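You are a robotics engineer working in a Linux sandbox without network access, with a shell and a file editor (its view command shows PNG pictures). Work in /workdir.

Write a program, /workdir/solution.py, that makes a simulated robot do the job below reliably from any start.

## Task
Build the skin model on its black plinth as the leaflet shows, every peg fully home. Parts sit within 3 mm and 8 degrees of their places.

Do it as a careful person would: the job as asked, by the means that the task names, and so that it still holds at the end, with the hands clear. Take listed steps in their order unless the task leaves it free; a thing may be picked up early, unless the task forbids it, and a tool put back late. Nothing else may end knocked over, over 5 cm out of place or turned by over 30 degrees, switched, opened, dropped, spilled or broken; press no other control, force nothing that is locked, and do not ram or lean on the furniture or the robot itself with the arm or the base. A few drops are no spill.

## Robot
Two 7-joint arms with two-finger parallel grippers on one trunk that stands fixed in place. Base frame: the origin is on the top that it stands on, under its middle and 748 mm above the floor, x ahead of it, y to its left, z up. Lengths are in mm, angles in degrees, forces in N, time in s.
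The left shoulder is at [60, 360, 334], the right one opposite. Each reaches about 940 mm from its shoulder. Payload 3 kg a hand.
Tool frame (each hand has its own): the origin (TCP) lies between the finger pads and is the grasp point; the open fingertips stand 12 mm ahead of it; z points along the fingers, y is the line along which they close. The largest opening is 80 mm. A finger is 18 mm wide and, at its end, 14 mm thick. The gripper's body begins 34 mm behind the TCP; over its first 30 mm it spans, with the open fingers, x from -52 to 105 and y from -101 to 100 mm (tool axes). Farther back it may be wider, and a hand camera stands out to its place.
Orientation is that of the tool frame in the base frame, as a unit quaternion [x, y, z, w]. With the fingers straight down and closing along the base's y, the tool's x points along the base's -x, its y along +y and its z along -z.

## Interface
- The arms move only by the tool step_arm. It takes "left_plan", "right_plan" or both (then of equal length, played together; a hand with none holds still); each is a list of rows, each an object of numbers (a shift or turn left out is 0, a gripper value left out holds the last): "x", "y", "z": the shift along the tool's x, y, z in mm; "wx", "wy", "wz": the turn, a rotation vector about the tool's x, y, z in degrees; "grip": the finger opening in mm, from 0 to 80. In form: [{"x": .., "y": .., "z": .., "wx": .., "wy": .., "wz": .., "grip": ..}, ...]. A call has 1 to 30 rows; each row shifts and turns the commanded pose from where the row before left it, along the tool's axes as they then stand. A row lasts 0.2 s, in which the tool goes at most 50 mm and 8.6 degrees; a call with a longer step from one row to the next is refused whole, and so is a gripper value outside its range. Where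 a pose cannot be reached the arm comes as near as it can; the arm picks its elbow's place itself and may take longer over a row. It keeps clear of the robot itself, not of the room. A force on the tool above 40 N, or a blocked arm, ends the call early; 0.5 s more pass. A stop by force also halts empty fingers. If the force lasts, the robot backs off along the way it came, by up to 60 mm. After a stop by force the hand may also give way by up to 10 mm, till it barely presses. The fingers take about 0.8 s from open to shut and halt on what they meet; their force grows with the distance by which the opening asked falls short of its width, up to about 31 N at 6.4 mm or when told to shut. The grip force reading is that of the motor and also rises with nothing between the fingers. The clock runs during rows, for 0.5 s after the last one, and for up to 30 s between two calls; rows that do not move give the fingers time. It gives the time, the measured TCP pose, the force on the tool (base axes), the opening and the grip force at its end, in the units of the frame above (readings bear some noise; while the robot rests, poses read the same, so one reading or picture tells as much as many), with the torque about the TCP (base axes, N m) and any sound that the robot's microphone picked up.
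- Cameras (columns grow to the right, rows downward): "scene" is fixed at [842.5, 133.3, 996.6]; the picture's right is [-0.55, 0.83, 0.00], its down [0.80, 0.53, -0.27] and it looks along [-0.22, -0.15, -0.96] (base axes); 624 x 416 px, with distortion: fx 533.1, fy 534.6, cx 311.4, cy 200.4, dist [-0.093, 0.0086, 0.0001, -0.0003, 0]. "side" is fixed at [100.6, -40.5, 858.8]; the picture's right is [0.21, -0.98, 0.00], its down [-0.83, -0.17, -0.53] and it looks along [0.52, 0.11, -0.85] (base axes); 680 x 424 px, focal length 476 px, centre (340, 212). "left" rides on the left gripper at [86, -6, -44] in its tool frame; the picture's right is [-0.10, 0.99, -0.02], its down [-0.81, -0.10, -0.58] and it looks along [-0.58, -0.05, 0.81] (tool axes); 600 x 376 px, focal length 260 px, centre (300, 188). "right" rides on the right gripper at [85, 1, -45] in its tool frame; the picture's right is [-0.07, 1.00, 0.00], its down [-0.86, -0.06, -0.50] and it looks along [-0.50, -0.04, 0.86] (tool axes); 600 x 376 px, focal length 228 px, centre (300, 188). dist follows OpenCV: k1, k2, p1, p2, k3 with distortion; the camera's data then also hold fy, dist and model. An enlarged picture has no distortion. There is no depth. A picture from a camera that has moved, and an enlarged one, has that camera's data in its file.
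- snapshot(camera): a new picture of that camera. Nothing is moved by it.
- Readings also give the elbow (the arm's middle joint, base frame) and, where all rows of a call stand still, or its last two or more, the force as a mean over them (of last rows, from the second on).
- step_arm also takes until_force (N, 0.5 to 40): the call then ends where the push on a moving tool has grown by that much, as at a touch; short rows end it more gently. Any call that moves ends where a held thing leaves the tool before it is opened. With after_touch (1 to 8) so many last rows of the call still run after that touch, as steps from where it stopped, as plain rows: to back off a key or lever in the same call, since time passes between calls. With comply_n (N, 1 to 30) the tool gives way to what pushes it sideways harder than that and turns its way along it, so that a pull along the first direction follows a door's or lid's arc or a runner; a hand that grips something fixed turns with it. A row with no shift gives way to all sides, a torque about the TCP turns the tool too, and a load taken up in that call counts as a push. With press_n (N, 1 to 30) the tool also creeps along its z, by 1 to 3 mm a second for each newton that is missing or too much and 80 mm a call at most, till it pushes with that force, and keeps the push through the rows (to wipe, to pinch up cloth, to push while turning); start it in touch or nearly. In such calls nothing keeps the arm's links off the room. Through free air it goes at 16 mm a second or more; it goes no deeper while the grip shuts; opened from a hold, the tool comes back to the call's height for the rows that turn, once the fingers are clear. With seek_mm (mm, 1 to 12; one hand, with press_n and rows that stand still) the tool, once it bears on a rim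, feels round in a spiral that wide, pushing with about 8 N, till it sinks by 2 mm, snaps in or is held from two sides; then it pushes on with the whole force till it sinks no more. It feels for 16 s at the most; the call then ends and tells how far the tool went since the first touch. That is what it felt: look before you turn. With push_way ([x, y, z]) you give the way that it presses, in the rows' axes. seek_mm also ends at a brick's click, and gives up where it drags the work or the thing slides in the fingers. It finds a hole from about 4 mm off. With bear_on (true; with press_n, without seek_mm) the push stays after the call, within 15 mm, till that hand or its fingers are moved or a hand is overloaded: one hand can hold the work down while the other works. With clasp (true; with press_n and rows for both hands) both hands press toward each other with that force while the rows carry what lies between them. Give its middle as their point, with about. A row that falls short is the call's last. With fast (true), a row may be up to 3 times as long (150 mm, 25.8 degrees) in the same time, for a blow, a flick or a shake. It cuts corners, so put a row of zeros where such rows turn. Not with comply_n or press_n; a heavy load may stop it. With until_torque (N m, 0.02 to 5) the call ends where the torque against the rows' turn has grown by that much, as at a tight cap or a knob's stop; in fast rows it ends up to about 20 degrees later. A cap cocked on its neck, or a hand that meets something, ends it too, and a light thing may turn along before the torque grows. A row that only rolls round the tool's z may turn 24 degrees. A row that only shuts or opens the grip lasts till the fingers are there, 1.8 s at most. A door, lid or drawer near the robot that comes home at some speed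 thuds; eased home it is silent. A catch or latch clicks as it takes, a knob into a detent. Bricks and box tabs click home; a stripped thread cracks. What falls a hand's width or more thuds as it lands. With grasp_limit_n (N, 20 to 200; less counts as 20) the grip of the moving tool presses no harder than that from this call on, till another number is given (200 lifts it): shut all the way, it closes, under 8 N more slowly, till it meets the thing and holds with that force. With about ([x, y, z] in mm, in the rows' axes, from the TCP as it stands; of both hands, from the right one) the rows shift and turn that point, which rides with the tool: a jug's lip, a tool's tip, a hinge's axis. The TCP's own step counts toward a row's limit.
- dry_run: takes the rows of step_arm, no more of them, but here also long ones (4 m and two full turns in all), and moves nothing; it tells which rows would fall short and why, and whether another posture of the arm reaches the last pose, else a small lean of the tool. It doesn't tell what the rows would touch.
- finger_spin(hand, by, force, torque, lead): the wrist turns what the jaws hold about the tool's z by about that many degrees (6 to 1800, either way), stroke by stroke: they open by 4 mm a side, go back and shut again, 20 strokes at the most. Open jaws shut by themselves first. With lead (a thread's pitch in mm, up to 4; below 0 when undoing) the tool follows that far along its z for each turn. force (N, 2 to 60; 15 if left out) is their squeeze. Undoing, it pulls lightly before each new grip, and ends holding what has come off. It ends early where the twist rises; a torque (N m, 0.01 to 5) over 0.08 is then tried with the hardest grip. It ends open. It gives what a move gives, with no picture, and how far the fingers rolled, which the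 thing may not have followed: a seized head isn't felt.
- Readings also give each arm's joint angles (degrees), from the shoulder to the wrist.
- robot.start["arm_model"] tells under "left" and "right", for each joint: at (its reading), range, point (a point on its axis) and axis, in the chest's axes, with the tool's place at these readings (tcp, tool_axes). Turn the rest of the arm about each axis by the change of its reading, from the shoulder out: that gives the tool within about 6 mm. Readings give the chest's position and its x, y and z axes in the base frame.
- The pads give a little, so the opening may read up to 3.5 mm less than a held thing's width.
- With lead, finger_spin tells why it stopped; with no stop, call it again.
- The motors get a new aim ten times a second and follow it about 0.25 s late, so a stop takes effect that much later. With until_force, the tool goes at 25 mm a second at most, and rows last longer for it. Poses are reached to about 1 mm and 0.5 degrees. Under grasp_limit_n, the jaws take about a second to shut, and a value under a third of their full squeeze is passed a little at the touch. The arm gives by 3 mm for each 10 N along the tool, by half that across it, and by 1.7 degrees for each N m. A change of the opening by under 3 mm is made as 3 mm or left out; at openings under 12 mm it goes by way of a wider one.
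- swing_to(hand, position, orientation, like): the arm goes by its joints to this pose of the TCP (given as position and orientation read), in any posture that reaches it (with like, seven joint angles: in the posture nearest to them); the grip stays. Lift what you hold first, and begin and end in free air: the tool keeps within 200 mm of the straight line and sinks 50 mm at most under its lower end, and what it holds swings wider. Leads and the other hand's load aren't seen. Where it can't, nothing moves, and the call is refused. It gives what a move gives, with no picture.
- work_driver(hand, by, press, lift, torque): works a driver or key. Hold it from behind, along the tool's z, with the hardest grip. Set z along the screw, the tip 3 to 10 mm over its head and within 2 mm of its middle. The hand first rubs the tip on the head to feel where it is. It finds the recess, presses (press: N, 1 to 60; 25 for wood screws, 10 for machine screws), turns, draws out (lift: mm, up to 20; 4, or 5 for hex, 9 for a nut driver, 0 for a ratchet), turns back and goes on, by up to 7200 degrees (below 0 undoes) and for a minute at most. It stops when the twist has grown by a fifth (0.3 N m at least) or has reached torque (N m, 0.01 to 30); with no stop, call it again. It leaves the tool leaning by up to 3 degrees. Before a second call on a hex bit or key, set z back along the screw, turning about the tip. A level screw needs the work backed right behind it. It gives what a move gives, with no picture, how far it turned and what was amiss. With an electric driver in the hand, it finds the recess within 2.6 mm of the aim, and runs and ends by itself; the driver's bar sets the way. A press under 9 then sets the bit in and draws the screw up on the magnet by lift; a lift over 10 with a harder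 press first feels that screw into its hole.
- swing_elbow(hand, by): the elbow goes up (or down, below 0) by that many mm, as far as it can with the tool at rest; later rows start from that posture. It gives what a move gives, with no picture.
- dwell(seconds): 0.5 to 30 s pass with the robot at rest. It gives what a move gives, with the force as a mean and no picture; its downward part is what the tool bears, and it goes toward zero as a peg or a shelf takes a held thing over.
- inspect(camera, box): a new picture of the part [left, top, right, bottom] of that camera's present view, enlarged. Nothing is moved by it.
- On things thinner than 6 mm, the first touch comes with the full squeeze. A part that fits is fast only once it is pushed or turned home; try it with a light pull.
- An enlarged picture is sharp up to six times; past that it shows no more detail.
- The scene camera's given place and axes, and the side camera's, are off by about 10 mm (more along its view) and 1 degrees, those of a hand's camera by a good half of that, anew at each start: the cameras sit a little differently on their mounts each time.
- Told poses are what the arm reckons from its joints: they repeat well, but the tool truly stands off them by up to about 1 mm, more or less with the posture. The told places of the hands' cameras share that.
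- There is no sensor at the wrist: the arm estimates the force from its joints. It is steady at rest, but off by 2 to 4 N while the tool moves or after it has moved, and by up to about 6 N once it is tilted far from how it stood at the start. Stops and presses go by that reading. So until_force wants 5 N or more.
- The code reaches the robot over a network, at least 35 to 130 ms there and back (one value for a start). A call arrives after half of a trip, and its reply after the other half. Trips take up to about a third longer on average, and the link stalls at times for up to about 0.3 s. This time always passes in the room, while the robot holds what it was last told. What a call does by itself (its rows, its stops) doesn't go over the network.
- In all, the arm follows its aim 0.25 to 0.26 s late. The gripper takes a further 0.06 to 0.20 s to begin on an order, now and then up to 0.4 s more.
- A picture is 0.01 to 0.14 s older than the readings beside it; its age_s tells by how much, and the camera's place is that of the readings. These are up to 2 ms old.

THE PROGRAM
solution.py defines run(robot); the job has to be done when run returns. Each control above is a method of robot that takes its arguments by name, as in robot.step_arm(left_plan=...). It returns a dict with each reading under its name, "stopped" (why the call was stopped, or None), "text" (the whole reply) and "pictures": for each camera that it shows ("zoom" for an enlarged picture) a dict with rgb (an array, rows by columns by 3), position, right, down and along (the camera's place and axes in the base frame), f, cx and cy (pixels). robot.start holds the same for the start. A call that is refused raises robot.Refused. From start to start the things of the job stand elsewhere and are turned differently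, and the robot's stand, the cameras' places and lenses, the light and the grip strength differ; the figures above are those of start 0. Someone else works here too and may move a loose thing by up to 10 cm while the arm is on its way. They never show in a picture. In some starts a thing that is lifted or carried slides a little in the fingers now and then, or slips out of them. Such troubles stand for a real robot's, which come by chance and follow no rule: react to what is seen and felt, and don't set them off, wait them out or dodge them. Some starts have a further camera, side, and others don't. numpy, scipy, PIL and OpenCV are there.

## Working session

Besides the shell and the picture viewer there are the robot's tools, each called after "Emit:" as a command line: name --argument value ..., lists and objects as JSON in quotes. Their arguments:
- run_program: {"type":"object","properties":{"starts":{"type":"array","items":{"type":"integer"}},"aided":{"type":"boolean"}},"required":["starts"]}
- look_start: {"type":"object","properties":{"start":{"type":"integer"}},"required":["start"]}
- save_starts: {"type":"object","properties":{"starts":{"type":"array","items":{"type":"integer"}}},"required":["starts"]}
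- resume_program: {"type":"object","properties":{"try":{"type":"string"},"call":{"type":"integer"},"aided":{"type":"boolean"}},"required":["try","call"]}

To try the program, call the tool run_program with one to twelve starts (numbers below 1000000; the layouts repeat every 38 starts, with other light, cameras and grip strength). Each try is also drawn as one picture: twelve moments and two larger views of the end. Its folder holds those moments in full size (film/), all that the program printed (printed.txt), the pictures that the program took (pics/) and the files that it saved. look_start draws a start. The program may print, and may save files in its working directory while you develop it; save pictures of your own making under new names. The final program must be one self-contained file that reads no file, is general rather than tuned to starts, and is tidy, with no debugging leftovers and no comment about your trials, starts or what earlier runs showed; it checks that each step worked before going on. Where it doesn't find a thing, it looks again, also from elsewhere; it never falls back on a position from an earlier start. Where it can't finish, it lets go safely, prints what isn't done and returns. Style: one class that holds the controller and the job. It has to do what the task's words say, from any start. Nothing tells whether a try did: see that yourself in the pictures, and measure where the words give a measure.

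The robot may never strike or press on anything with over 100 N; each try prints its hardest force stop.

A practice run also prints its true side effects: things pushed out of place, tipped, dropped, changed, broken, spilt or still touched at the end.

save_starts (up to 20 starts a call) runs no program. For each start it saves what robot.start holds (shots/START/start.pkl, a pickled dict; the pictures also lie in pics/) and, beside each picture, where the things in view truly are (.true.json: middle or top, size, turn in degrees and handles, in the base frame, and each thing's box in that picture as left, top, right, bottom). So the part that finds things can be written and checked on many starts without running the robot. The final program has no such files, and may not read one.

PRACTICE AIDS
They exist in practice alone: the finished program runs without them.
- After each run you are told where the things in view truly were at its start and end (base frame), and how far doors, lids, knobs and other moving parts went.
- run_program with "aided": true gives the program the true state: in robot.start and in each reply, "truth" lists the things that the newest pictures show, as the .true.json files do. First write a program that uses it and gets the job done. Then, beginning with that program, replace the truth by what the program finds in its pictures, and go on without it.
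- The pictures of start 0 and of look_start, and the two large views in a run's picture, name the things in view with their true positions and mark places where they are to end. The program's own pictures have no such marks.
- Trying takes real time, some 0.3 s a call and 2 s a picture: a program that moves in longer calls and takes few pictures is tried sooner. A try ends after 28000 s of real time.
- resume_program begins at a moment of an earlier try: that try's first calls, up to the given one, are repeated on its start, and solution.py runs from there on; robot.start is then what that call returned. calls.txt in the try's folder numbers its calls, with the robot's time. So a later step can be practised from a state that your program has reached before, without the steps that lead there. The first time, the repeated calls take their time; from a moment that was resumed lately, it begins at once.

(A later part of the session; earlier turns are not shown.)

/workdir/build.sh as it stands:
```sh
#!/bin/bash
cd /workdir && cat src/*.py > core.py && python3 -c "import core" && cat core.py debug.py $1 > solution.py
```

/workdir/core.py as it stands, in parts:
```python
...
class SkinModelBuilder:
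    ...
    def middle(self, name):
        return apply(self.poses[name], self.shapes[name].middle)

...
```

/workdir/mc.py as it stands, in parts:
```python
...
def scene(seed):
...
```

```bash
cd /workdir; sleep 120; ps aux | grep mc.py | head -3; cat /tmp/par_130.txt; cat src/70_planning.py
```

```text
agent     9993  0.0  0.1   5260  4208 ?        S    03:34   0:00 /bin/bash ./par.sh mc.py 100 101 102 103 104 105 106 107 108 109 110 111 112 113 114 115 116 117 118 119 120 121 122 123 124 125 126 127 128 129 130 131 132 133 134 135 136 137 138 139 140 141 142 143
agent     9997  0.0  0.0   3660  2416 ?        S    03:34   0:00 xargs -P2 -I{} sh -c python3 mc.py {} > /tmp/par_{}.txt 2>&1
agent    10276  0.0  0.1   5260  4208 ?        S    03:44   0:00 sh -c python3 mc.py 130 > /tmp/par_130.txt 2>&1

    # ------------------------------------------------------------ planning

    def crowding(self, tool, width, world, loose, spares):
        """Rates the room for the gripper, open and shut: a cost, the opening and the loose parts in its way."""
        world = {name: pose for name, pose in world.items()
                 if np.linalg.norm(apply(pose, self.shapes[name].middle) - tool[:3, 3]) < self.shapes[name].radius + 210}
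        palm_room = {name: clearance([(PALM, tool)], [(self.shapes[name], pose)], 25) for name, pose in world.items()}
        options = []
        for spare in spares:
            option = Record(tool=tool, opening=min(width + spare, 80), cost=(16 - spare) / 12, in_way=set())
            sweep = [(0, option.opening), (0, width), (14, option.opening), (14, width)][:4 if tool[2, 2] > -0.9 else 2]
            fingers = [finger for lift, gap in sweep for finger in gripper(raised(tool, lift), gap)[1:]]
            for name, pose in world.items():
                finger_room = clearance(fingers, [(self.shapes[name], pose)], 8)
                if finger_room > 1.2 and palm_room[name] > 4:
                    option.cost += 2.5 * (1 / finger_room - 1 / 8) * (name not in ('table', 'board'))
                    option.cost += 16 * (1 / palm_room[name] - 1 / 25)
                else:
                    option.cost += 10 if name in loose else np.inf
                    option.in_way.add(name)
            options.append(option)
            if option.cost < 0.7:
                break
        return min(options, key=lambda option: option.cost)

    def elbow_room(self, hand, joints, things):
        """How far an arm in this posture keeps from the things; 0 if it comes near the parked other arm."""
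        beads = limb(self.arms[hand], joints)[WRIST]
        apart = clearance([(PALM, forward(self.arms[hand], joints)[0][0]), *beads], self.parked[OTHER[hand]], 50) >= 50
        return clearance(beads, things) * apart

    def stations(self, tools, width, world, loose, spares=(16, 8)):
        """Those of the tool poses that a hand can take up, each with its hand, posture and cost."""
        options = [self.crowding(tool, width, world, loose, spares) for tool in tools]
        options = [Record(**vars(option), index=i) for i, option in enumerate(options) if option.cost < np.inf]
        things, stations = [(self.shapes[name], pose) for name, pose in world.items()], []
        for hand in HANDS if options else ():
            arm = self.arms[hand]
            joints, margins = postures(arm, [option.tool for option in options])
            highs, high_margins = reach(arm, [self.overhead(option.tool) for option in options], joints, 12)
            for option, posture, high, margin in zip(options, joints, highs, np.minimum(margins, high_margins)):
                room = margin > 6 and min(self.elbow_room(hand, posture, things), self.elbow_room(hand, high, []))
                if room > 7:
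                    cost = option.cost + max(0, 15 / margin - 0.6) + 30 / room - 1 + max(0, -SIDE[hand] * option.tool[1, 3]) / 300
                    failed = sum(past.hand == hand and max(separation(past.tool, option.tool)) < 28 for past in self.failures)
                    stations.append(Record(**dict(vars(option), cost=cost + failed), hand=hand, joints=posture, failed=failed))
        return stations

    def is_linked(self, station, tool):
        """Whether an arm gets from its station straight to this pose, turning either way round."""
        ways = (between(station.tool, tool, 40, long_way) for long_way in (False, True))
        return any(all(margin > 3 for _, margin in follow(self.arms[station.hand], station.joints, way)) for way in ways)

    def exact_grips(self, name, pose):
        """Ways to take a part by one of its holds."""
        part, lying = PARTS[name], abs(pose[2, 2]) < 0.8
        if part.round and lying:
            pose = pose @ turn('z', np.degrees(np.arctan2(pose[2, 1], pose[2, 0])))
        twins = [pose @ twin for twin in part.twins]
        if name == 'oil':
            twins += [twin @ frame((0, 0, part.height * self.scale)) @ turn('x', 180) for twin in twins]
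        for (roll, x, z, width), pitch in itertools.product(part.holds, PITCHES):
            grip = frame(np.multiply((x, 0, z), self.scale)) @ fingers_down(roll, pitch)
            level = [twin for twin in twins if abs((twin @ grip)[2, 1]) < (0.2 if part.round else 0.5)]
            level = [twin for twin in level if (twin @ grip)[2, 2] < -0.55]
            by_stud = z - 12 > part.height
            most = 1.5 if by_stud else 13 if lying else min(9, part.height - z + 7)
            for lift in [abs(pitch) / 10] if by_stud else (0, 3, 6, 9, 11, 13):
                if level and lift <= most:
                    tools = [raised(twin @ grip, lift) for twin in level]
                    cost = abs(x) / 15 + abs(pitch) / 18 + lift / 5 + (width != part.holds[0][3]) + 3 * by_stud
                    yield Record(cost=cost, width=width * self.scale, slack=0, twins=level, tools=tools,
                                 grip=inverse(level[0]) @ tools[0], shallow=by_stud or lying and lift > 7)

    def rough_grips(self, name, pose):
        """Ways to take a part from above, however it is rolled, if only to lay it down elsewhere."""
        shape, size = self.shapes[name], self.shapes[name].size
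        for share, sense, lift in itertools.product((0, -0.1, 0.1, -0.2, 0.2, -0.35, 0.35), (1, -1), (0, 3, 6)):
            along = sense * pose[:3, size.argmax()]
            across = unit(np.cross(along, (0, 0, 1)))
            tool = frame(apply(pose, shape.middle) + share * size.max() * along, np.c_[along, across, np.cross(along, across)])
            section = (apply(pose, shape.skin) - tool[:3, 3]) @ tool[:3, :3]
            low, high = np.percentile(section[abs(section[:, 0]) < 9], (0, 100), axis=0)
            depth = min(high[2] - low[2] - 1.5, 20) - lift
            if abs(along[2]) < 0.7 and depth > 2 + lift and abs(share) * size.max() < 60:
                tool = tool @ frame((0, (low[1] + high[1]) / 2, low[2] + depth - 12))
                yield Record(cost=3 + 6 * abs(share) + lift / 3, width=high[1] - low[1], slack=20, twins=[pose], tools=[tool],
                             grip=inverse(squared(pose, shape.middle, tool[:3, 2])) @ tool, shallow=depth < 7 and not lift)

    def grips(self, name, pose, rough):
        """Ways to hold a part that lies at this pose, the plainest first.  Each has a cost, the width between the
        fingers and its `slack`, the tool's pose on the part, and the part's twin poses with the tool's for each."""
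        ways = [*self.exact_grips(name, pose), *(self.rough_grips(name, pose) if rough else ())]
        ways = [way for way in ways if clearance([(PALM, way.tools[0])], [(self.shapes[name], pose)], 3) >= 3]
        return sorted(ways, key=lambda way: way.cost)

    def plan(self, name, seat, world, loose):
        """The best way to take a part from where it lies in this world to the seat, or None."""
        goals = [world[seat.host] @ seat.pose @ twin for twin in PARTS[name].twins]
        others = {other: pose for other, pose in world.items() if other != name}
        arriving = [(self.shapes[name], raised(goals[0], height)) for height in (0, 15, 30)]
        on_seat = {other for other in loose if other in others and clearance(arriving, [(self.shapes[other], others[other])]) < 2}
        best = Record(cost=np.inf)
        for way in self.grips(name, world[name], rough=not seat.entry and world[name][2, 2] < 0.98):
            if way.cost + 0.8 > best.cost or name in LAYERS and seat.entry and way.cost > 4.5:
                break
            picks = [pick for pick in self.stations(way.tools, way.width, others, loose)
                     if way.cost + pick.cost < best.cost and pick.failed < TRIES]
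            if not picks:
                continue
            places = self.stations([goal @ way.grip for goal in goals], way.width, others, loose)
            pairs = [(way.cost + pick.cost + place.cost + abs(pick.joints - place.joints).max() / 250, pick, place)
                     for pick, place in itertools.product(picks, places) if pick.hand == place.hand]
            for cost, pick, place in sorted(pairs, key=lambda pair: pair[0])[:12]:
                if cost < best.cost and self.is_linked(pick, place.tool):
                    best = Record(cost=cost, name=name, pick=pick, place=place, way=way, handover=None,
                                  pose=way.twins[pick.index], in_way=pick.in_way | place.in_way | on_seat,
                                  seat=Record(**dict(vars(seat), pose=seat.pose @ PARTS[name].twins[place.index])))
        return best if best.cost < np.inf else None

    def rehearse(self, world, last=None):
        """Goes through the rest of the job in thought; yields each part that would have to be moved first."""
        world, loose, name = dict(world), self.unbuilt(), ''
        while loose and name != last:
            name = loose.pop(0)
            seat = self.seat(name)
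            if name in world:
                plan = self.plan(name, seat, world, loose)
                yield from sorted(plan.in_way) if plan else [name]
            world[name] = world[seat.host] @ seat.pose

    def table_seats(self, name, pose):
        """Free places on the table, well away from the plinth, for a part that lies as at this pose."""
        shape, board = self.shapes[name], self.poses['board']
        attitude = frame(rotation=squared(pose, shape.middle)[:3, :3]) @ frame(-shape.middle)
        low, high = np.percentile(apply(attitude, shape.corners), (0, 100), axis=0)
        sole = box(*(np.arange(a - 10, b + 11, 4) for a, b in zip(low[:2], high[:2])), (0,))
        others, inland, seats = self.things(name, 'board', 'table'), self.inland(), []
        free = self.bare & (inland > 15)
        trials = self.rng.uniform((300, -570, 0), (700, 570, 360), (int(250 * shape.radius), 3))
        for x, y, yaw in trials[look_up(free & (inland > 70) & (self.open_ground(name) > 10), trials)]:
            place = frame((x, y, self.table_height() - low[2])) @ turn('z', yaw)
            cells = ((apply(place, sole) - GRID_ORIGIN) / CELL).T[1::-1]
            spots, edge = apply(inverse(board) @ place, sole)[:, :2], self.shapes['board'].high[:2]
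            on_board = (abs(spots) < edge).all(1)
            if spots[:, 1].min() > -edge[1] and ndimage.map_coordinates(free, cells, order=0).all() and on_board.all() == on_board.any():
                place = raised(place, -self.shapes['board'].low[2] * on_board[0]) @ attitude
                room = clearance([(shape, place)], others, 50)
                tall = clearance([(shape, place)], self.thing('plinth') + self.thing('leaflet'), 170)
                if room > 15 and tall > 40:
                    distance, angle = separation(pose, place)
                    distance += separation(self.poses['plinth'], place)[0]
                    seats.append((distance + angle * (name in LAYERS) - 4 * room - 4 * tall + 600 * (tall < 95), place))
        taken = [], []
        for _, place in sorted(seats, key=lambda option: option[0]):
            same_side = taken[int(place[1, 3] > 0)]
            if len(same_side) < 16 and all(max(separation(place, other)) > 30 for other in same_side):
                same_side.append(place)
                yield Record(host='table', pose=inverse(self.poses['table']) @ place, entry=0)

    def spare_seats(self, name):
        """Places where a part can wait, the handiest first."""
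        part, pose = PARTS[name], self.poses[name]
        yield from self.holder_seats(name)
        if not part.spares:
            yield from self.table_seats(name, frame(self.middle(name)) @ turn('z', np.degrees(np.arctan2(pose[1, 0], pose[0, 0]))))
        if name not in LAYERS and abs(pose[2, 2]) < 0.7:
            yield from self.table_seats(name, pose)
        if name in LAYERS and name == self.unbuilt()[0]:
            yield self.seat(name)

    def meeting(self, name, ends):
        """Where both hands can hold a layer at once: each one's tool pose and posture, or None.
        `ends` are the ways and stations by which it is picked up and set down."""
        things, y = self.things(name), self.middle(name)[1]
        grips = {station.hand: way.grip for way, station in ends}
        bodies = [(PALM, grip @ frame((0, 0, back))) for grip in grips.values() for back in (0, -HANDOVER_ROOM)]
        options = []
        for side, yaw, roll in itertools.product((200, 80), range(0, 360, 30), (45, -45, 90, -90)):
            place = frame((520, np.clip(y, -side, side), self.table_height() + 90)) @ turn('z', yaw) @ turn('x', roll)
            if all((place @ grip)[2, 2] < 0.05 for grip in grips.values()):
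                while clearance([(shape, place @ pose) for shape, pose in bodies + [(self.shapes[name], UPRIGHT)]], things, 40) < 40:
                    place = raised(place, 15)
                stands, least = {}, 30
                for hand, grip in grips.items():
                    (joints,), (margin,) = postures(self.arms[hand], [place @ grip])
                    away = place @ grip @ frame((0, 0, -HANDOVER_ROOM))
                    least = min(least, margin, *reach(self.arms[hand], [away, self.overhead(away)], [joints] * 2)[1])
                    stands[hand] = Record(tool=place @ grip, joints=joints, limb=limb(self.arms[hand], joints)[WRIST])
                left, right = (stands[hand].limb for hand in HANDS)
                if least > 10 and clearance(left, right, 50) >= 50 and clearance(left + right, things, 20) >= 20:
                    options.append((place[2, 3] / 10 - least, stands))
        options = (stands for _, stands in sorted(options, key=lambda option: option[0]))
        return next((stands for stands in options if all(self.is_linked(end, stands[end.hand].tool) for _, end in ends)), None)

    def plan_handover(self, name, seat):
        """A way to set a fallen layer upright at the seat by passing it from hand to hand, or None."""
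        others, loose = self.without(name), self.unbuilt()
        ends = []
        for pose, rough in (self.poses[name], True), (self.poses[seat.host] @ seat.pose, False):
            ways = [way for way in self.grips(name, pose, rough) if way.grip[0, 3] * np.sign(way.grip[0, 0]) > 25]
            ends.append([(way, stand) for way in ways for stand in self.stations(way.tools, way.width, others, loose)])
        pairs = sorted(itertools.product(*ends), key=lambda pair: sum(way.cost + stand.cost for way, stand in pair))
        pairs = (((way, pick), (second, place)) for (way, pick), (second, place) in pairs if pick.hand != place.hand
                 and pick.failed < TRIES and clearance(gripper(way.grip, way.width), gripper(second.grip, 80), 35) >= 35)
        for (way, pick), (second, place) in itertools.islice(pairs, 12):
            stands = self.meeting(name, [(way, pick), (second, place)])
            if stands:
                return Record(cost=way.cost + pick.cost + place.cost, name=name, pick=pick, place=place, way=way,
                              handover=Record(way=second, stands=stands), pose=self.poses[name],
                              in_way=pick.in_way | place.in_way, seat=seat)
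        return None

    def plan_aside(self, name, avoid):
        """A way to move a part to where it hinders nothing, keeps off the bodies to avoid and can be
        taken when its turn comes, if only by way of a holder."""
        fallen, loose, best = name in LAYERS and self.poses[name][2, 2] < 0.7, self.unbuilt(), None
        for seat in self.spare_seats(name):
            world = dict(self.poses, **{name: self.poses[seat.host] @ seat.pose})
            if clearance([(self.shapes[name], world[name])], avoid) < 12:
                continue
            plan = self.plan_handover(name, seat) if fallen else self.plan(name, seat, self.poses, loose)
            if plan and (not best or (len(plan.in_way), plan.cost + 2) < (len(best.in_way), best.cost)):
                holders = [] if seat.entry or best and best.seat.entry else self.holder_seats(name)
                if any(self.plan(name, holder, world, loose) for holder in holders) or name not in self.rehearse(world, name):
                    best = plan
                    if not plan.in_way and plan.cost < plan.way.cost + 5:
                        break
        return best

    def shoves(self, name):
        """Ways to push a part over the table: a frame whose x is the line of the push, and the part's
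        motion for each length of it.  Pushed off its middle, a part turns about its far end."""
        shape, middle = self.shapes[name], self.middle(name)
        half = self.poses[name][:3, shape.size.argmax()] * (1, 1, 0) * shape.size.max() / 2
        heading, lengths = np.degrees(np.arctan2(half[1], half[0])), (12, 24, 36, 50, 70, 95, 125, 160, 200)
        for angle in range(0, 360, 30) if name == 'oil' else (0, 8, -8, 90, -90, 180, 172, -172):
            line = frame(middle) @ turn('z', heading + angle)
            yield line, {length: frame(length * line[:3, 0]) for length in lengths if length < 3.5 * shape.radius}
        for angle, end, share in itertools.product((90, -90), (half, -half), (0.4, 0.7, 0.9)):
            line, lever = frame(middle + share * end) @ turn('z', heading + angle), (1 + share) * end
            spin = np.r_[0, 0, 0, np.cross(lever, line[:3, 0])] / (lever @ lever + 1)
            yield line, {length: nudged(UPRIGHT, length * spin, middle - end) for length in lengths if length ** 2 < 0.4 * lever @ lever}

    def pushers(self, name, line):
        """Stations, best first, at which the shut fingers stand just behind a part on the line of a push."""
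        (bottom, top), tools, costs = height_range(self.thing(name)), [], []
        skin = apply(inverse(line) @ self.poses[name], self.shapes[name].skin)
        for share, side in itertools.product(np.linspace(0, 1, 5 if top > bottom + 9 else 1), (0, 5, -5)):
            tip = bottom + 1.8 + share * min(top - bottom - 5, 22) - line[2, 3]
            along, _, up = skin[(abs(skin[:, 1] - side) < 6) & (skin[:, 2] > tip)].T
            if not len(up) or up[along < along.min() + 2].max() < tip + (3.5 if share else 1.5):
                continue
            for yaw, pitch in itertools.product(range(0, 360, 45), (0, 25, -25)):
                tool = line @ frame((along.min() - 25, side, tip + abs(pitch) / 9)) @ fingers_down(yaw, pitch) @ frame((0, 0, -12))
                for _ in range(3):
                    tool = frame(line[:3, 0] * (clearance(gripper(tool, 0)[1:], self.thing(name)) - 2.2)) @ tool
                tools.append(tool)
                costs.append(3 * share + abs(side) / (2 if yaw % 180 else 10) + yaw % 90 / 20 + abs(pitch) / 25)
        stands = self.stations(tools, 0, self.poses, [], spares=[0])
        for stand in stands:
            stand.cost += costs[stand.index]
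        return sorted(stands, key=lambda stand: stand.cost)

    def plan_push(self, name):
        """A way to push a part to where it can be taken, or at least has more room; or None."""
        shape, pose, others, inland = self.shapes[name], self.poses[name], self.without(name), self.inland()
        room, grips = self.open_ground(name), [way for way in self.rough_grips(name, pose) if way.cost < 4.3]
        level = skyline(self.thing('board'), 0) < height_range(self.thing(name))[0] + 4
        prospect = np.minimum(room, 80) / 3 - ndimage.distance_transform_edt((np.minimum(room, inland) < 60) | ~level) * CELL / 4

        def ease(motion):
            takers = [self.stations([motion @ way.tools[0]], way.width, others, [], spares=[16]) for way in grips[::2] + grips[1:2]]
            return 25 * np.sqrt(sum(map(bool, takers))) + look_up(prospect, apply(motion, self.middle(name)))

        def leeway(motion):
            return clearance([(shape, motion @ raised(pose, 3))], self.things(name), 2)

        options, at_rest = [], ease(UPRIGHT)
        for line, motions in self.shoves(name):
            gains, most = {}, np.inf
            for length, motion in motions.items():
                ahead = apply(motion, self.middle(name)) + 40 * line[:3, 0]
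                if length > most or leeway(motion) < leeway(UPRIGHT) - 1 or look_up(inland, ahead) < 20:
                    break
                if not look_up(self.bare, apply(motion @ pose, shape.skin)).all():
                    most = min(most, length + 25)
                gains[length] = ease(motion) - at_rest - length / 8
            if max(gains.values(), default=0) > 1:
                options.append(({length: gain for length, gain in gains.items() if gain > 1}, line))
        best = Record(merit=-np.inf)
        for gains, line in sorted(options, key=lambda option: -max(option[0].values())):
            starts = self.pushers(name, line)[:25] if max(gains.values()) - 12 > best.merit else []
            for start, length in itertools.product(starts, sorted(gains, key=gains.get, reverse=True)[:3]):
                merit, path = gains[length] - 5 * start.cost, between(start.tool, frame(line[:3, 0] * (length + 3)) @ start.tool, 10)
                if merit > best.merit and [stand.hand for stand in self.stations(path, 0, others, [], [0])].count(start.hand) == len(path):
                    best = Record(merit=merit, name=name, seat=None, start=start, end=path[-1])
        return best if best.merit > -np.inf else None

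    def plan_room(self, name, waiting=(), avoid=()):
        """The first step toward moving a part out of the way, which may be to move a neighbour; or None."""
        plan, waiting = self.plan_aside(name, avoid), (name, *waiting)
        if plan and plan.in_way:
            hands = gripper(plan.pick.tool, plan.pick.opening) + gripper(plan.place.tool, plan.place.opening)
            plan = None if plan.in_way & set(waiting) else self.plan_room(min(plan.in_way), waiting, [*avoid, *hands])
        if not plan and (self.poses[name][2, 2] < 0.7 or not PARTS[name].spares):       # else a push would tip it
            plan = self.plan_push(name)
        surroundings = [(scaled(KNUCKLE, 1.8), frame(self.middle(name)))]
        for other in self.rng.permutation(self.unbuilt()).tolist() if len(waiting) == 1 else ():
            if not plan and other in self.without(name) and clearance(surroundings, self.thing(other)) < 0:
                plan = self.plan_room(other, waiting, surroundings)
        return plan

    def vantages(self, hand, points, names, eye):
        """Poses and postures, best first, from which a free hand sees how the named things meet
        at these points, and from another side than the given eye."""
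        arm, worker = self.arms[hand], self.body(OTHER[hand])
        target, size = points.mean(0), np.ptp(points, axis=0) / 2 + 1
        x, y, _ = eye - target

        def is_free(posture):
            own = gripper(forward(arm, posture)[0][0], 80) + limb(arm, posture)[FOREARM]
            return clearance(own, worker, 55) >= 55 and clearance(own, self.things(), 30) >= 30

        tools, merits = [], []
        for bearing, elevation, distance, pitch in itertools.product(range(0, 360, 15), (20, 32, 46), (300, 380), (0, -15, -30)):
            ray = (turn('z', bearing) @ turn('y', -elevation))[:3, 0]
            tools.append(frame(target + distance * ray) @ fingers_down(bearing + 180, pitch) @ frame(-self.mounts[hand][:3, 3]))
            framed = project(self.camera_at(hand, tools[-1]), points)[2].mean()
            merits.append(1.5 * abs(np.sin(np.radians(bearing) - np.arctan2(y, x))) + framed - elevation / 200 - distance / 1000)
        joints, margins = postures(arm, tools)
        merits, options = np.array(merits) + np.minimum(margins, 25) / 100, []
        for i in np.argsort(-merits):
            if margins[i] > 8 and len(options) < 30 and is_free(joints[i]):
                camera, shares = self.camera_at(hand, tools[i]), []
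                for name in names:
                    camera.screens = []
                    edges = visible_edges(camera, self.shapes[name], self.poses[name], [])[0]
                    edges = edges[(abs(edges - target) < size).all(1)]
                    camera.screens = gripper(tools[i], 80) + worker
                    shares.append(in_sight(camera, edges, self.things(name)).sum() / (len(edges) + 1))
                options.append((merits[i] + min(shares) + np.mean(shares), i))
        for _, i in sorted(options, reverse=True):
            high, margin = reach(arm, [self.overhead(tools[i])], [joints[i]])
            path = np.vstack([np.linspace(self.joints(hand), high[0], 10), np.linspace(high[0], joints[i], 4)])
            if margin[0] > 4 and all(map(is_free, path)):
                yield tools[i], joints[i]
```

```bash
cd /workdir; cat src/80_job.py
```

```text
    # ------------------------------------------------------------ the steps of the job

    def look_round(self, hand, scatter):
        """Takes pictures of the table from all round, each from up to `scatter` mm beside a set place."""
        views = []
        for place, yaw, pitch in SURVEY:
            tools = [frame((place + shift * (1, 1, 0.5)) * (1, SIDE[hand], 1)) @ fingers_down(yaw * SIDE[hand] + shift[2] / 2, pitch)
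                     @ frame(-self.mounts[hand][:3, 3]) for shift in self.rng.uniform(-scatter, scatter, (12, 3))]
            for tool, joints, margin in zip(tools, *postures(self.arms[hand], list(map(self.overhead, tools)))):
                if margin > 5 and self.elbow_room(hand, joints, self.things()) > 15:
                    self.swing(hand, tool, joints)
                    views.append(self.look(hand))
                    break
        self.park(hand)
        return views

    def survey(self):
        """Looks over the whole table, each time from other places, and locates every part."""
        first = 'leaflet' not in self.poses
        if first:
            self.poses, self.mount_error = {}, {hand: np.eye(4) for hand in HANDS}
        views = [view for hand in HANDS for view in self.look_round(hand, 20 if first else 45)]
        if first:
            self.find_board(views)
            self.find_leaflet(views)
        else:
            self.follow_board(views)
        self.map_table(views)
        for name in PARTS:
            if name in self.poses and not self.is_still_there(views, name):
                del self.poses[name]
        self.find_parts(views)
        self.bare |= self.table & (skyline(self.things('table', 'board'), 22) > self.table_height())
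        if first:
            self.calibrate(views, [name for name in self.poses if name in SHAPES], (1.5, 1))

    def find_parts(self, views):
        """Seeks each part that isn't known.  One shows better once those that hide it are known, or in another tint."""
        for tint in TINTS:
            missing = [name for name in SEARCH_ORDER if name not in self.poses]
            for view in views if missing else ():
                develop(view, self.white[view.hand] * tint)
            for name in missing:
                self.detect(views, name)

    def is_still_there(self, views, name):
        """Whether the views show a part where it is thought to be; a loose part's pose is refined."""
        pose, built = self.poses[name], self.is_built(name)
        self.fit(views, {name: (2, 2)}, (3, 2, 1))
        shift = np.linalg.norm(self.middle(name) - apply(pose, self.shapes[name].middle))
        credibility = self.credibility(views, name)
        if built:
            self.poses[name] = pose
            return credibility > 0.25 and shift < 4.5
        return credibility > 0.6 and shift < 3 and not self.has_slid(views, name)

    def check_surroundings(self, hand):
        """Makes sure that no loose part near the hand has been moved."""
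        views = [self.look(hand)]
        for name in set(self.unbuilt()) & set(self.poses):
            near = np.linalg.norm(self.middle(name)[:2] - self.tool(hand)[:2, 3]) < 130 + self.shapes[name].radius
            seen = self.evidence(views, name)
            if near and seen.count > 60 and seen.edges < 0.35 and seen.colour < 0.15:
                raise Setback(f'the {PARTS[name].title} is no longer where it was')

    def bounds(self, name, margin):
        shape = self.shapes[name]
        return apply(self.poses[name], box(*zip(shape.low - margin, shape.high + margin)))

    def locate_closely(self, hand, name, views):
        """Adds a close picture to the views and refines from them where a loose part lies."""
        views.append(self.look(hand, self.bounds(name, 10)))
        self.fit(views, {name: ((3, 3, 0.7, 1.5, 1.5, 3), frame(self.middle(name)))}, (4, 3, 2, 1))
        if self.credibility(views[-1:], name, 0.65) < 0.35 or self.has_slid(views[-1:], name):
            del self.poses[name]
            raise Setback(f'the {PARTS[name].title} is no longer where it was')

    def check_at_fingers(self, hand, name):
        """Makes sure that a part still lies where the fingers are about to meet it."""
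        seen = self.evidence([self.look(hand, self.bounds(name, 10))], name)
        if seen.count > 15 and seen.edges + seen.colour / 4 < 0.42:
            raise Setback(f'the {PARTS[name].title} does not lie at the fingers')

    def pick(self, plan):
        name, hand, views = plan.name, plan.pick.hand, []
        self.poses[name], grip = plan.pose, inverse(plan.pose) @ plan.pick.tool
        self.park(OTHER[hand])
        self.swing(hand, plan.pick.tool, plan.pick.joints)
        self.locate_closely(hand, name, views)
        self.check_surroundings(hand)
        self.set_grip(hand, plan.pick.opening)
        hover = height_range(self.thing(name))[1] - self.table_height() + 20
        self.lower(hand, self.overhead(self.poses[name] @ grip, hover))
        self.locate_closely(hand, name, views)
        tool = self.poses[name] @ grip
        self.settle(hand, self.overhead(tool, hover - 10))
        if not self.move(hand, raised(tool, 4), *between(raised(tool, 4), raised(tool, -7 * plan.way.shallow), 1.5), until_force=7):
            if self.tool(hand)[2, 3] > tool[2, 3] + 3:
                raise Setback(f'the fingers met something beside the {PARTS[name].title}')
            self.move(hand, raised(self.tool(hand), 1))
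        self.check_at_fingers(hand, name)
        self.grasp(hand, name, plan.way, self.poses[name])

    def grasp(self, hand, name, way, origin):
        """Shuts the fingers on a part; `origin` is where it is to be put if the step is given up."""
        self.set_grip(hand, 0)
        if not max(way.width - way.slack - 4.5, 2) < self.gap(hand) < way.width + 3:
            self.set_grip(hand, way.width + 12)
            raise Setback(f'the fingers did not close on the {PARTS[name].title}')
        self.load = Record(name=name, hand=hand, pose=inverse(self.tool(hand)) @ self.poses[name], origin=origin)

    def hand_over(self, plan):
        """Passes the load to the other hand."""
        name, giver, taker, way = plan.name, plan.pick.hand, plan.place.hand, plan.handover.way
        stand, back = plan.handover.stands[taker], frame((0, 0, -HANDOVER_ROOM))
        self.carry(plan.handover.stands[giver].tool)
        self.set_grip(taker, way.width + 24)
        self.swing(taker, stand.tool @ back, stand.joints)
        self.lower(taker, stand.tool @ back)
        self.measure(name, plan.seat, self.bounds(name, 10))
        tool = self.poses[name] @ way.grip
        try:
            self.go(taker, tool @ back, tool, until_force=8)
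            self.grasp(taker, name, way, self.poses[plan.seat.host] @ plan.seat.pose)
        finally:
            free = OTHER[self.load.hand] if self.load else taker
            self.set_grip(free, 80)
            self.go(free, self.tool(free) @ back, pace=10)
        self.park(giver)

    def watch(self, seat, unlike):
        """Brings the free hand to where it sees the load meet its seat, across the view that a hand
        has now; tells whether there is such a place."""
        name, hand, eye = self.load.name, OTHER[self.load.hand], self.camera_at(unlike, self.tool(unlike)).pose[:3, 3]
        for tool, joints in itertools.islice(self.vantages(hand, self.joint_bounds(name, seat), (name, seat.host), eye), 4):
            try:
                self.swing(hand, tool, joints)
                self.lower(hand, tool)
                return True
            except Setback:
                if not self.load:
                    raise
        return False

    def joint_bounds(self, name, seat):
        """Corners of the space in which a part meets its seat."""
        shape, goal = self.shapes[name], self.poses[seat.host] @ seat.pose
        top = (inverse(goal) @ self.poses[name])[2, 3] + min(shape.high[2], 60)
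        return apply(goal, box(*zip(shape.low[:2] - 15, shape.high[:2] + 15), (-12, max(top, seat.entry + 20))))

    def measure(self, name, seat, points, earlier=()):
        """Measures with both cameras, and any earlier views, how a part, held or not, stands to its host."""
        views = [*earlier, *(self.look(hand, points) for hand in HANDS)]
        steady = [other for other in ('plinth', 'holders', *LAYERS) if other != name and self.is_built(other)]
        loose = {'follicle': ((0.3, 0.3, 0.3, 2, 2, 0.01), self.poses['follicle'])} if seat.host == 'follicle' else {}
        self.fit(views, loose, (3, 2), steady, shake=1.2)
        axes = self.tool(self.load.hand) if self.load else self.poses[name]
        spread = (4, 0.6, 4, 0.7, 7, 0.7) if self.load else (1, 1, 2, 2, 2, 1)
        expected, options = self.poses[name], []
        for slide in (0, 7, 14, 21) if self.load else (0,):     # a load may have slid down in the fingers
            self.poses[name] = raised(expected, -slide)
            for span in (12, 5) if self.load else (5,):
                self.snap(views, name, spread, axes, span)
            options.append((self.credibility(views, name, 0.65) - slide / 200, self.poses[name]))
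            if options[-1][0] > 0.7:
                break
        self.poses[name] = max(options, key=lambda option: option[0])[1]
        self.fit(views, dict(loose, **{name: (spread, axes)}), (2, 1.2, 0.8), steady, shake=0.6)
        if self.credibility(views, name, 0.65) < 0.35:
            raise Setback(f'the {PARTS[name].title} does not show where it should be')
        if self.load:
            self.load.pose = inverse(axes) @ self.poses[name]

    def tool_over(self, seat, height, behind=0):
        """The tool's pose that has the load in line with its seat, this high over it."""
        goal = self.poses[seat.host] @ frame((0, behind, height)) @ seat.pose
        return goal @ inverse(self.load.pose)

    def feel_for_seat(self, seat):
        """Lowers the load and, if it comes to bear on the seat's rim, feels round for the way in."""
        hand = self.load.hand
        if not self.move(hand, self.tool_over(seat, seat.entry - 5), pace=2, until_force=6):
            self.play(hand, [{'z': 0}] * 5, press_n=8, seek_mm=3, push_way=(-self.tool(hand)[2, :3]).tolist())

    def insert(self, plan):
        """Carries the load to its seat and pushes it home."""
        name, hand, seat = plan.name, plan.place.hand, plan.seat
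        self.carry(self.tool_over(seat, seat.entry + CARRY_ROOM[name] + 4, 36 * (name in LAYERS[1:])))
        if not self.watch(seat, unlike=hand):
            raise Setback('the free hand finds no view of the work')
        for again, force in enumerate((10, 16, 24)):
            self.measure(name, seat, self.joint_bounds(name, seat))
            self.go(hand, self.tool_over(seat, seat.entry + 12), self.tool_over(seat, seat.entry + 6), until_force=10)
            views = [self.look(OTHER[hand], self.joint_bounds(name, seat))] if again else []
            if again:
                self.watch(seat, unlike=OTHER[hand])
            self.measure(name, seat, self.joint_bounds(name, seat), views)
            self.settle(hand, self.tool_over(seat, seat.entry + 2.5))
            if again:
                self.feel_for_seat(seat)
            self.move(hand, raised(self.tool(hand), self.tool_over(seat, -force)[2, 3] - self.tool(hand)[2, 3]), pace=2, until_force=force)
            self.measure(name, seat, np.vstack([self.joint_bounds(name, seat), self.bounds(name, 0)]))
            if self.is_seated(name, seat):
                return
            self.go(hand, raised(self.tool(hand), self.tool_over(seat, seat.entry + 14)[2, 3] - self.tool(hand)[2, 3]), pace=6)
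        raise Setback(f'the {PARTS[name].title} does not go home')

    def set_down(self, tool):
        """Carries the load to over this pose of the tool and lowers it until it rests."""
        self.carry(raised(tool, CARRY_ROOM[self.load.name]))
        self.move(self.load.hand, raised(tool, -8), pace=2, until_force=7)

    def release(self, opening):
        hand, self.load = self.load.hand, None
        self.set_grip(hand, opening)

    def transfer(self, plan):
        """Takes a part to its seat, lets go and checks that it stays there."""
        name, hand, seat = plan.name, plan.place.hand, plan.seat
        self.failures += [plan.pick, plan.place]
        self.pick(plan)
        if plan.handover:
            self.hand_over(plan)
        if seat.entry:
            self.insert(plan)
        else:
            self.set_down(plan.place.tool)
        self.release(plan.place.opening)
        clear = self.overhead(self.tool(hand), height_range(self.thing(name))[1] - self.table_height() + 20)
        self.go(hand, clear, pace=10)
        if seat.entry:
            self.measure(name, seat, np.vstack([self.joint_bounds(name, seat), self.bounds(name, 0)]))
            if not self.is_seated(name, seat, 2):
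                raise Setback(f'the {PARTS[name].title} did not stay home')
            goal = self.poses[seat.host] @ seat.pose        # the pegs fix this more exactly than the pictures do
            self.poses[name] = frame(goal[:3, 3], self.poses[name][:3, :3]) if PARTS[name].round else goal
            self.park(OTHER[hand])
        else:
            self.locate_closely(hand, name, [])
        del self.failures[-2:]

    def push(self, plan):
        """Sets the shut fingers down behind a part and pushes it along."""
        name, hand, tool = plan.name, plan.start.hand, plan.start.tool
        self.failures.append(plan.start)
        self.park(OTHER[hand])
        self.swing(hand, tool, plan.start.joints)
        self.check_surroundings(hand)
        self.set_grip(hand, 0)
        self.lower(hand, raised(tool, 25))
        self.settle(hand, raised(tool, 22))
        self.check_at_fingers(hand, name)
        del self.poses[name]
        self.go(hand, raised(tool, 4), until_force=7)
        self.move(hand, raised(tool, -1.5), pace=1.5, until_force=7)
        start = raised(self.tool(hand), 1.3)
        self.move(hand, start)
        self.move(hand, frame((plan.end - tool)[:3, 3]) @ start, pace=4, until_force=8)
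        self.move(hand, frame(3 * unit((tool - plan.end)[:3, 3])) @ self.tool(hand))
        self.park(hand)

    def set_aside(self, name):
        plan = self.plan_room(name)
        if not plan:
            self.failures.clear()
            raise Setback(f'there is no room to take hold of the {PARTS[name].title}')
        if plan.seat:
            self.transfer(plan)
        else:
            self.push(plan)
            self.survey()

    def assemble(self):
        """Makes room for all that is still to be built, then builds it in order."""
        for _ in PARTS:
            hindrance = next(self.rehearse(self.poses), None)
            if not hindrance:
                break
            self.set_aside(hindrance)
        for name in self.unbuilt():
            if name not in self.poses:
                raise Setback(f'the {PARTS[name].title} is not to be seen')
            plan = self.plan(name, self.seat(name), self.poses, [])
            if not plan:
                raise Setback(f'there is no room to fit the {PARTS[name].title}')
            self.transfer(plan)

    def put_back(self):
        """Sets the load down where it came from or on another free place, else on whatever lies under it."""
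        name, hand, origin = self.load.name, self.load.hand, self.load.origin
        with contextlib.suppress(Setback):
            self.park(OTHER[hand])
        spares = (self.poses['table'] @ seat.pose for seat in self.table_seats(name, origin))
        for spot in itertools.islice(itertools.chain([origin], spares), 12):
            if not self.load:
                return
            tool = spot @ inverse(self.load.pose)
            if spot is origin or any(stand.hand == hand for stand in self.stations([tool], self.gap(hand), self.without(name), [])):
                with contextlib.suppress(Setback):
                    return self.set_down(tool)
        if self.load:
            self.move(hand, raised(self.tool(hand), self.table_height() - self.middle(name)[2]), until_force=7)

    def let_go(self):
        """Puts back whatever is held and takes both hands away."""
        with contextlib.suppress(Setback):
            if self.load:
                self.put_back()
        self.load = None
        for hand in HANDS:
            if self.state[hand + '_finger_force'] > 3:
                self.set_grip(hand, self.gap(hand) + 12)
        for hand in HANDS[::-1]:
            with contextlib.suppress(Setback):      # one arm may have to wait for the other to leave
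                self.park(hand)
        for hand in HANDS[::-1]:
            self.park(hand)

    def build(self):
        for _ in range(ROUNDS):
            try:
                self.let_go()
                self.survey()
                if set(PARTS) - set(self.poses):
                    self.survey()
                if not self.unbuilt():
                    print('The skin model is built.')
                    return
                self.assemble()
            except Setback as setback:
                print(f'Looking again, as {setback}.')
        with contextlib.suppress(Setback):
            self.let_go()
        print('Not fitted:', ', '.join(PARTS[name].title for name in self.unbuilt()) or 'nothing')


def run(robot):
    SkinModelBuilder(robot).build()
```

```bash
cd /workdir; ps aux | grep "mc.py 130" | head -3; cat /tmp/par_130.txt; cat > a.py <<'E'
from mc import *
B,n,s=scene(130); print(n,s,B.poses[n].round(2), B.middle(n).round())
E
timeout 200 python3 a.py; ./build.sh; ls -la solution.py core.py; cat debug.py
```

```text
agent    10276  0.0  0.1   5260  4208 ?        S    03:44   0:00 sh -c python3 mc.py 130 > /tmp/par_130.txt 2>&1
agent    10731  0.0  0.0   4324  2660 ?        S    03:57   0:00 grep mc.py 130
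epidermis 44 [[ -0.07   1.     0.   484.37]
 [  1.     0.07   0.   -75.96]
 [  0.     0.    -1.    24.34]
 [  0.     0.     0.     1.  ]] [484. -76.  13.]
-rw-r--r-- 1 agent agent 111784 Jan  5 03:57 core.py
-rw-r--r-- 1 agent agent 116409 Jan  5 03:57 solution.py


import time as _time, pickle as _pickle, copy as _copy, traceback as _tb
np.set_printoptions(precision=1, suppress=True, linewidth=200)
def _d(a, b):
    o = inverse(a) @ b
    return np.r_[o[:3, 3], np.degrees(rotation_between(UPRIGHT, o))]
class Debug(SkinModelBuilder):
    def __init__(s, r):
        s.t0 = _time.time(); s.f = open('dbg.txt', 'w'); s.meta = []; s.marks = []; s.ncall = 0
        super().__init__(r)
        _pickle.dump({k: v for k, v in r.start.items() if k != 'pictures'}, open('start.pkl', 'wb'))
    def log(s, *a): print('%4d %4d #%d' % (_time.time() - s.t0, s.state['time'], len(s.meta)), *a, file=s.f, flush=True)
    def mem(s): return _copy.deepcopy({k: v for k, v in vars(s).items() if k not in ('robot', 'f', 'meta', 'marks', 'shapes', 'state', 'arms', 'table', 'bare', 'parked', 'failures')} | {'state': {k: v for k, v in s.state.items() if k.startswith(('left', 'right', 'time'))}})
    def as_view(s, hand, p, cast=1):
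        s.meta.append((hand, {k: v for k, v in p.items() if k != "rgb"} | {"cast": cast}, s.mem()))
        return super().as_view(hand, p, cast)
    def command(s, control, **k):
        def c(**k):
            r = control(**k); h = k.get('hand') or ('left' if 'left_plan' in k else 'right')
            if r['stopped']: s.log('   stop', h, r['stopped'][:75], np.array(r[h + '_position']), np.array(r[h + '_ft_force']))
            return r
        return super().command(c, **k)
    def survey(s, *a):
        s.log('survey'); super().survey(*a); s.log('surveyed; missing', [n for n in PARTS if n not in s.poses], 'unbuilt', s.unbuilt())
        s.marks.append(('survey', len(s.meta), s.mem(), s.table, s.bare))
    def detect(s, views, n):
        r = super().detect(views, n); s.log('   detect', n, *([s.middle(n), 'up %.2f' % s.poses[n][2, 2], 'cred %.2f' % s.credibility(views, n)] if n in s.poses else ['NONE'])); return r
    def is_still_there(s, views, n):
        r = super().is_still_there(views, n); c = s.credibility(views, n)
        if not r or c < .5: s.log('   still', n, r, '%.2f' % c)
        return r
    def transfer(s, p):
        g = inverse(p.pose) @ p.pick.tool
        s.log('PLAN %s->%s %s c%.1f x%.0f z%.0f p%.0f o%.0f/%.0f' % (p.name, p.seat.host, p.pick.hand[0] + '>' * bool(p.handover) + 'R' * bool(p.way.slack), getattr(p, 'cost', 0), g[0, 3], g[2, 3], np.degrees(np.arccos(np.clip(-g[2, 2], -1, 1))), p.pick.opening, p.place.opening), s.middle(p.name))
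        super().transfer(p)
    def push(s, p):
        s.log('PUSH', p.name, p.start.hand, p.start.tool[:3, 3], p.start.tool[:3, 2], (p.end - p.start.tool)[:3, 3]); super().push(p)
    def can_follow(s, h, r):
        ok = super().can_follow(h, r)
        if not ok: s.log('   route refused')
        return ok
    def feel_for_seat(s, seat):
        super().feel_for_seat(seat); s.log('   feel', s.state['stopped'])
    def follow_board(s, v):
        a = dict(s.poses); super().follow_board(v); d = np.array([separation(a[n], s.poses[n])[0] for n in ('holders', 'plinth')])
        if d.max() > .8: s.log('   SHIFT', d)
    def locate_closely(s, hand, n, views):
        a = s.poses[n]; super().locate_closely(hand, n, views); s.log('   close', _d(a, s.poses[n]), '%.2f' % s.credibility(views[-1:], n))
    def credibility(s, *a):
        s.cred = super().credibility(*a); return s.cred
    def grasp(s, hand, n, way, o):
        try: super().grasp(hand, n, way, o)
        finally: s.log('   grasp', s.shut, '%.1f' % way.width, 'ev %.2f' % s.ev.edges, s.ev.count)
    def set_grip(s, hand, o):
        super().set_grip(hand, o)
        if o == 0: s.shut = s.gap(hand)
    def evidence(s, *a):
        s.ev = super().evidence(*a); return s.ev
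    def watch(s, *a, **k):
        r = super().watch(*a, **k); hand = OTHER[s.load.hand]; s.log('   watch', s.tool(hand)[:3, 3], 'gap', s.gap(OTHER[hand]), *([] if r else ['NO VIEW'])); return r
    def measure(s, n, seat, *a):
        p = s.poses[n]
        try: return super().measure(n, seat, *a)
        finally: s.log('   meas', _d(p, s.poses[n]), 'seat', _d(s.poses[seat.host] @ seat.pose, s.poses[n]), '%.2f' % s.cred)
_si = Setback.__init__
def run(robot):
    b = Debug(robot)
    Setback.__init__ = lambda e, *a: (b.log('SETBACK', *a, *([b.tool(h)[:3, 3].round() for h in HANDS] if 'slip' in a[0] or 'hand' in a[0] else [])), _si(e, *a))[1]
    try: b.build()
    except Exception: b.log(_tb.format_exc()); print(_tb.format_exc()[-600:])
    finally:
        import resource; b.log('end', resource.getrusage(0).ru_maxrss >> 10, 'MB', int(_time.process_time()), 'cpu'); _pickle.dump((b.meta, b.marks), open('meta.pkl', 'wb'))
```

```bash
kill -- -$(cat /tmp/bash_jobs.1000/9a0c923dc75f/pid); sleep 1; cd /workdir; df -h . | tail -1; du -sh runs 2>/dev/null; ls
```

```text
/dev/vda        252G  5.9G   76G   8% /
4.5G	runs
__pycache__
a.py
ba.py
bench.py
bshow.py
build.sh
col.py
core.py
d.sh
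debug.py
dev.py
ed.py
mc.py
mkb.py
mont.py
offline.py
par.sh
pics
rect.py
runs
shots
show.py
solution.py
src
start0
t.py
t2.py
t3.py
t4.py
t5.py
t6.py
t7.py
t8.py
tr.py
v
w
why.py
```

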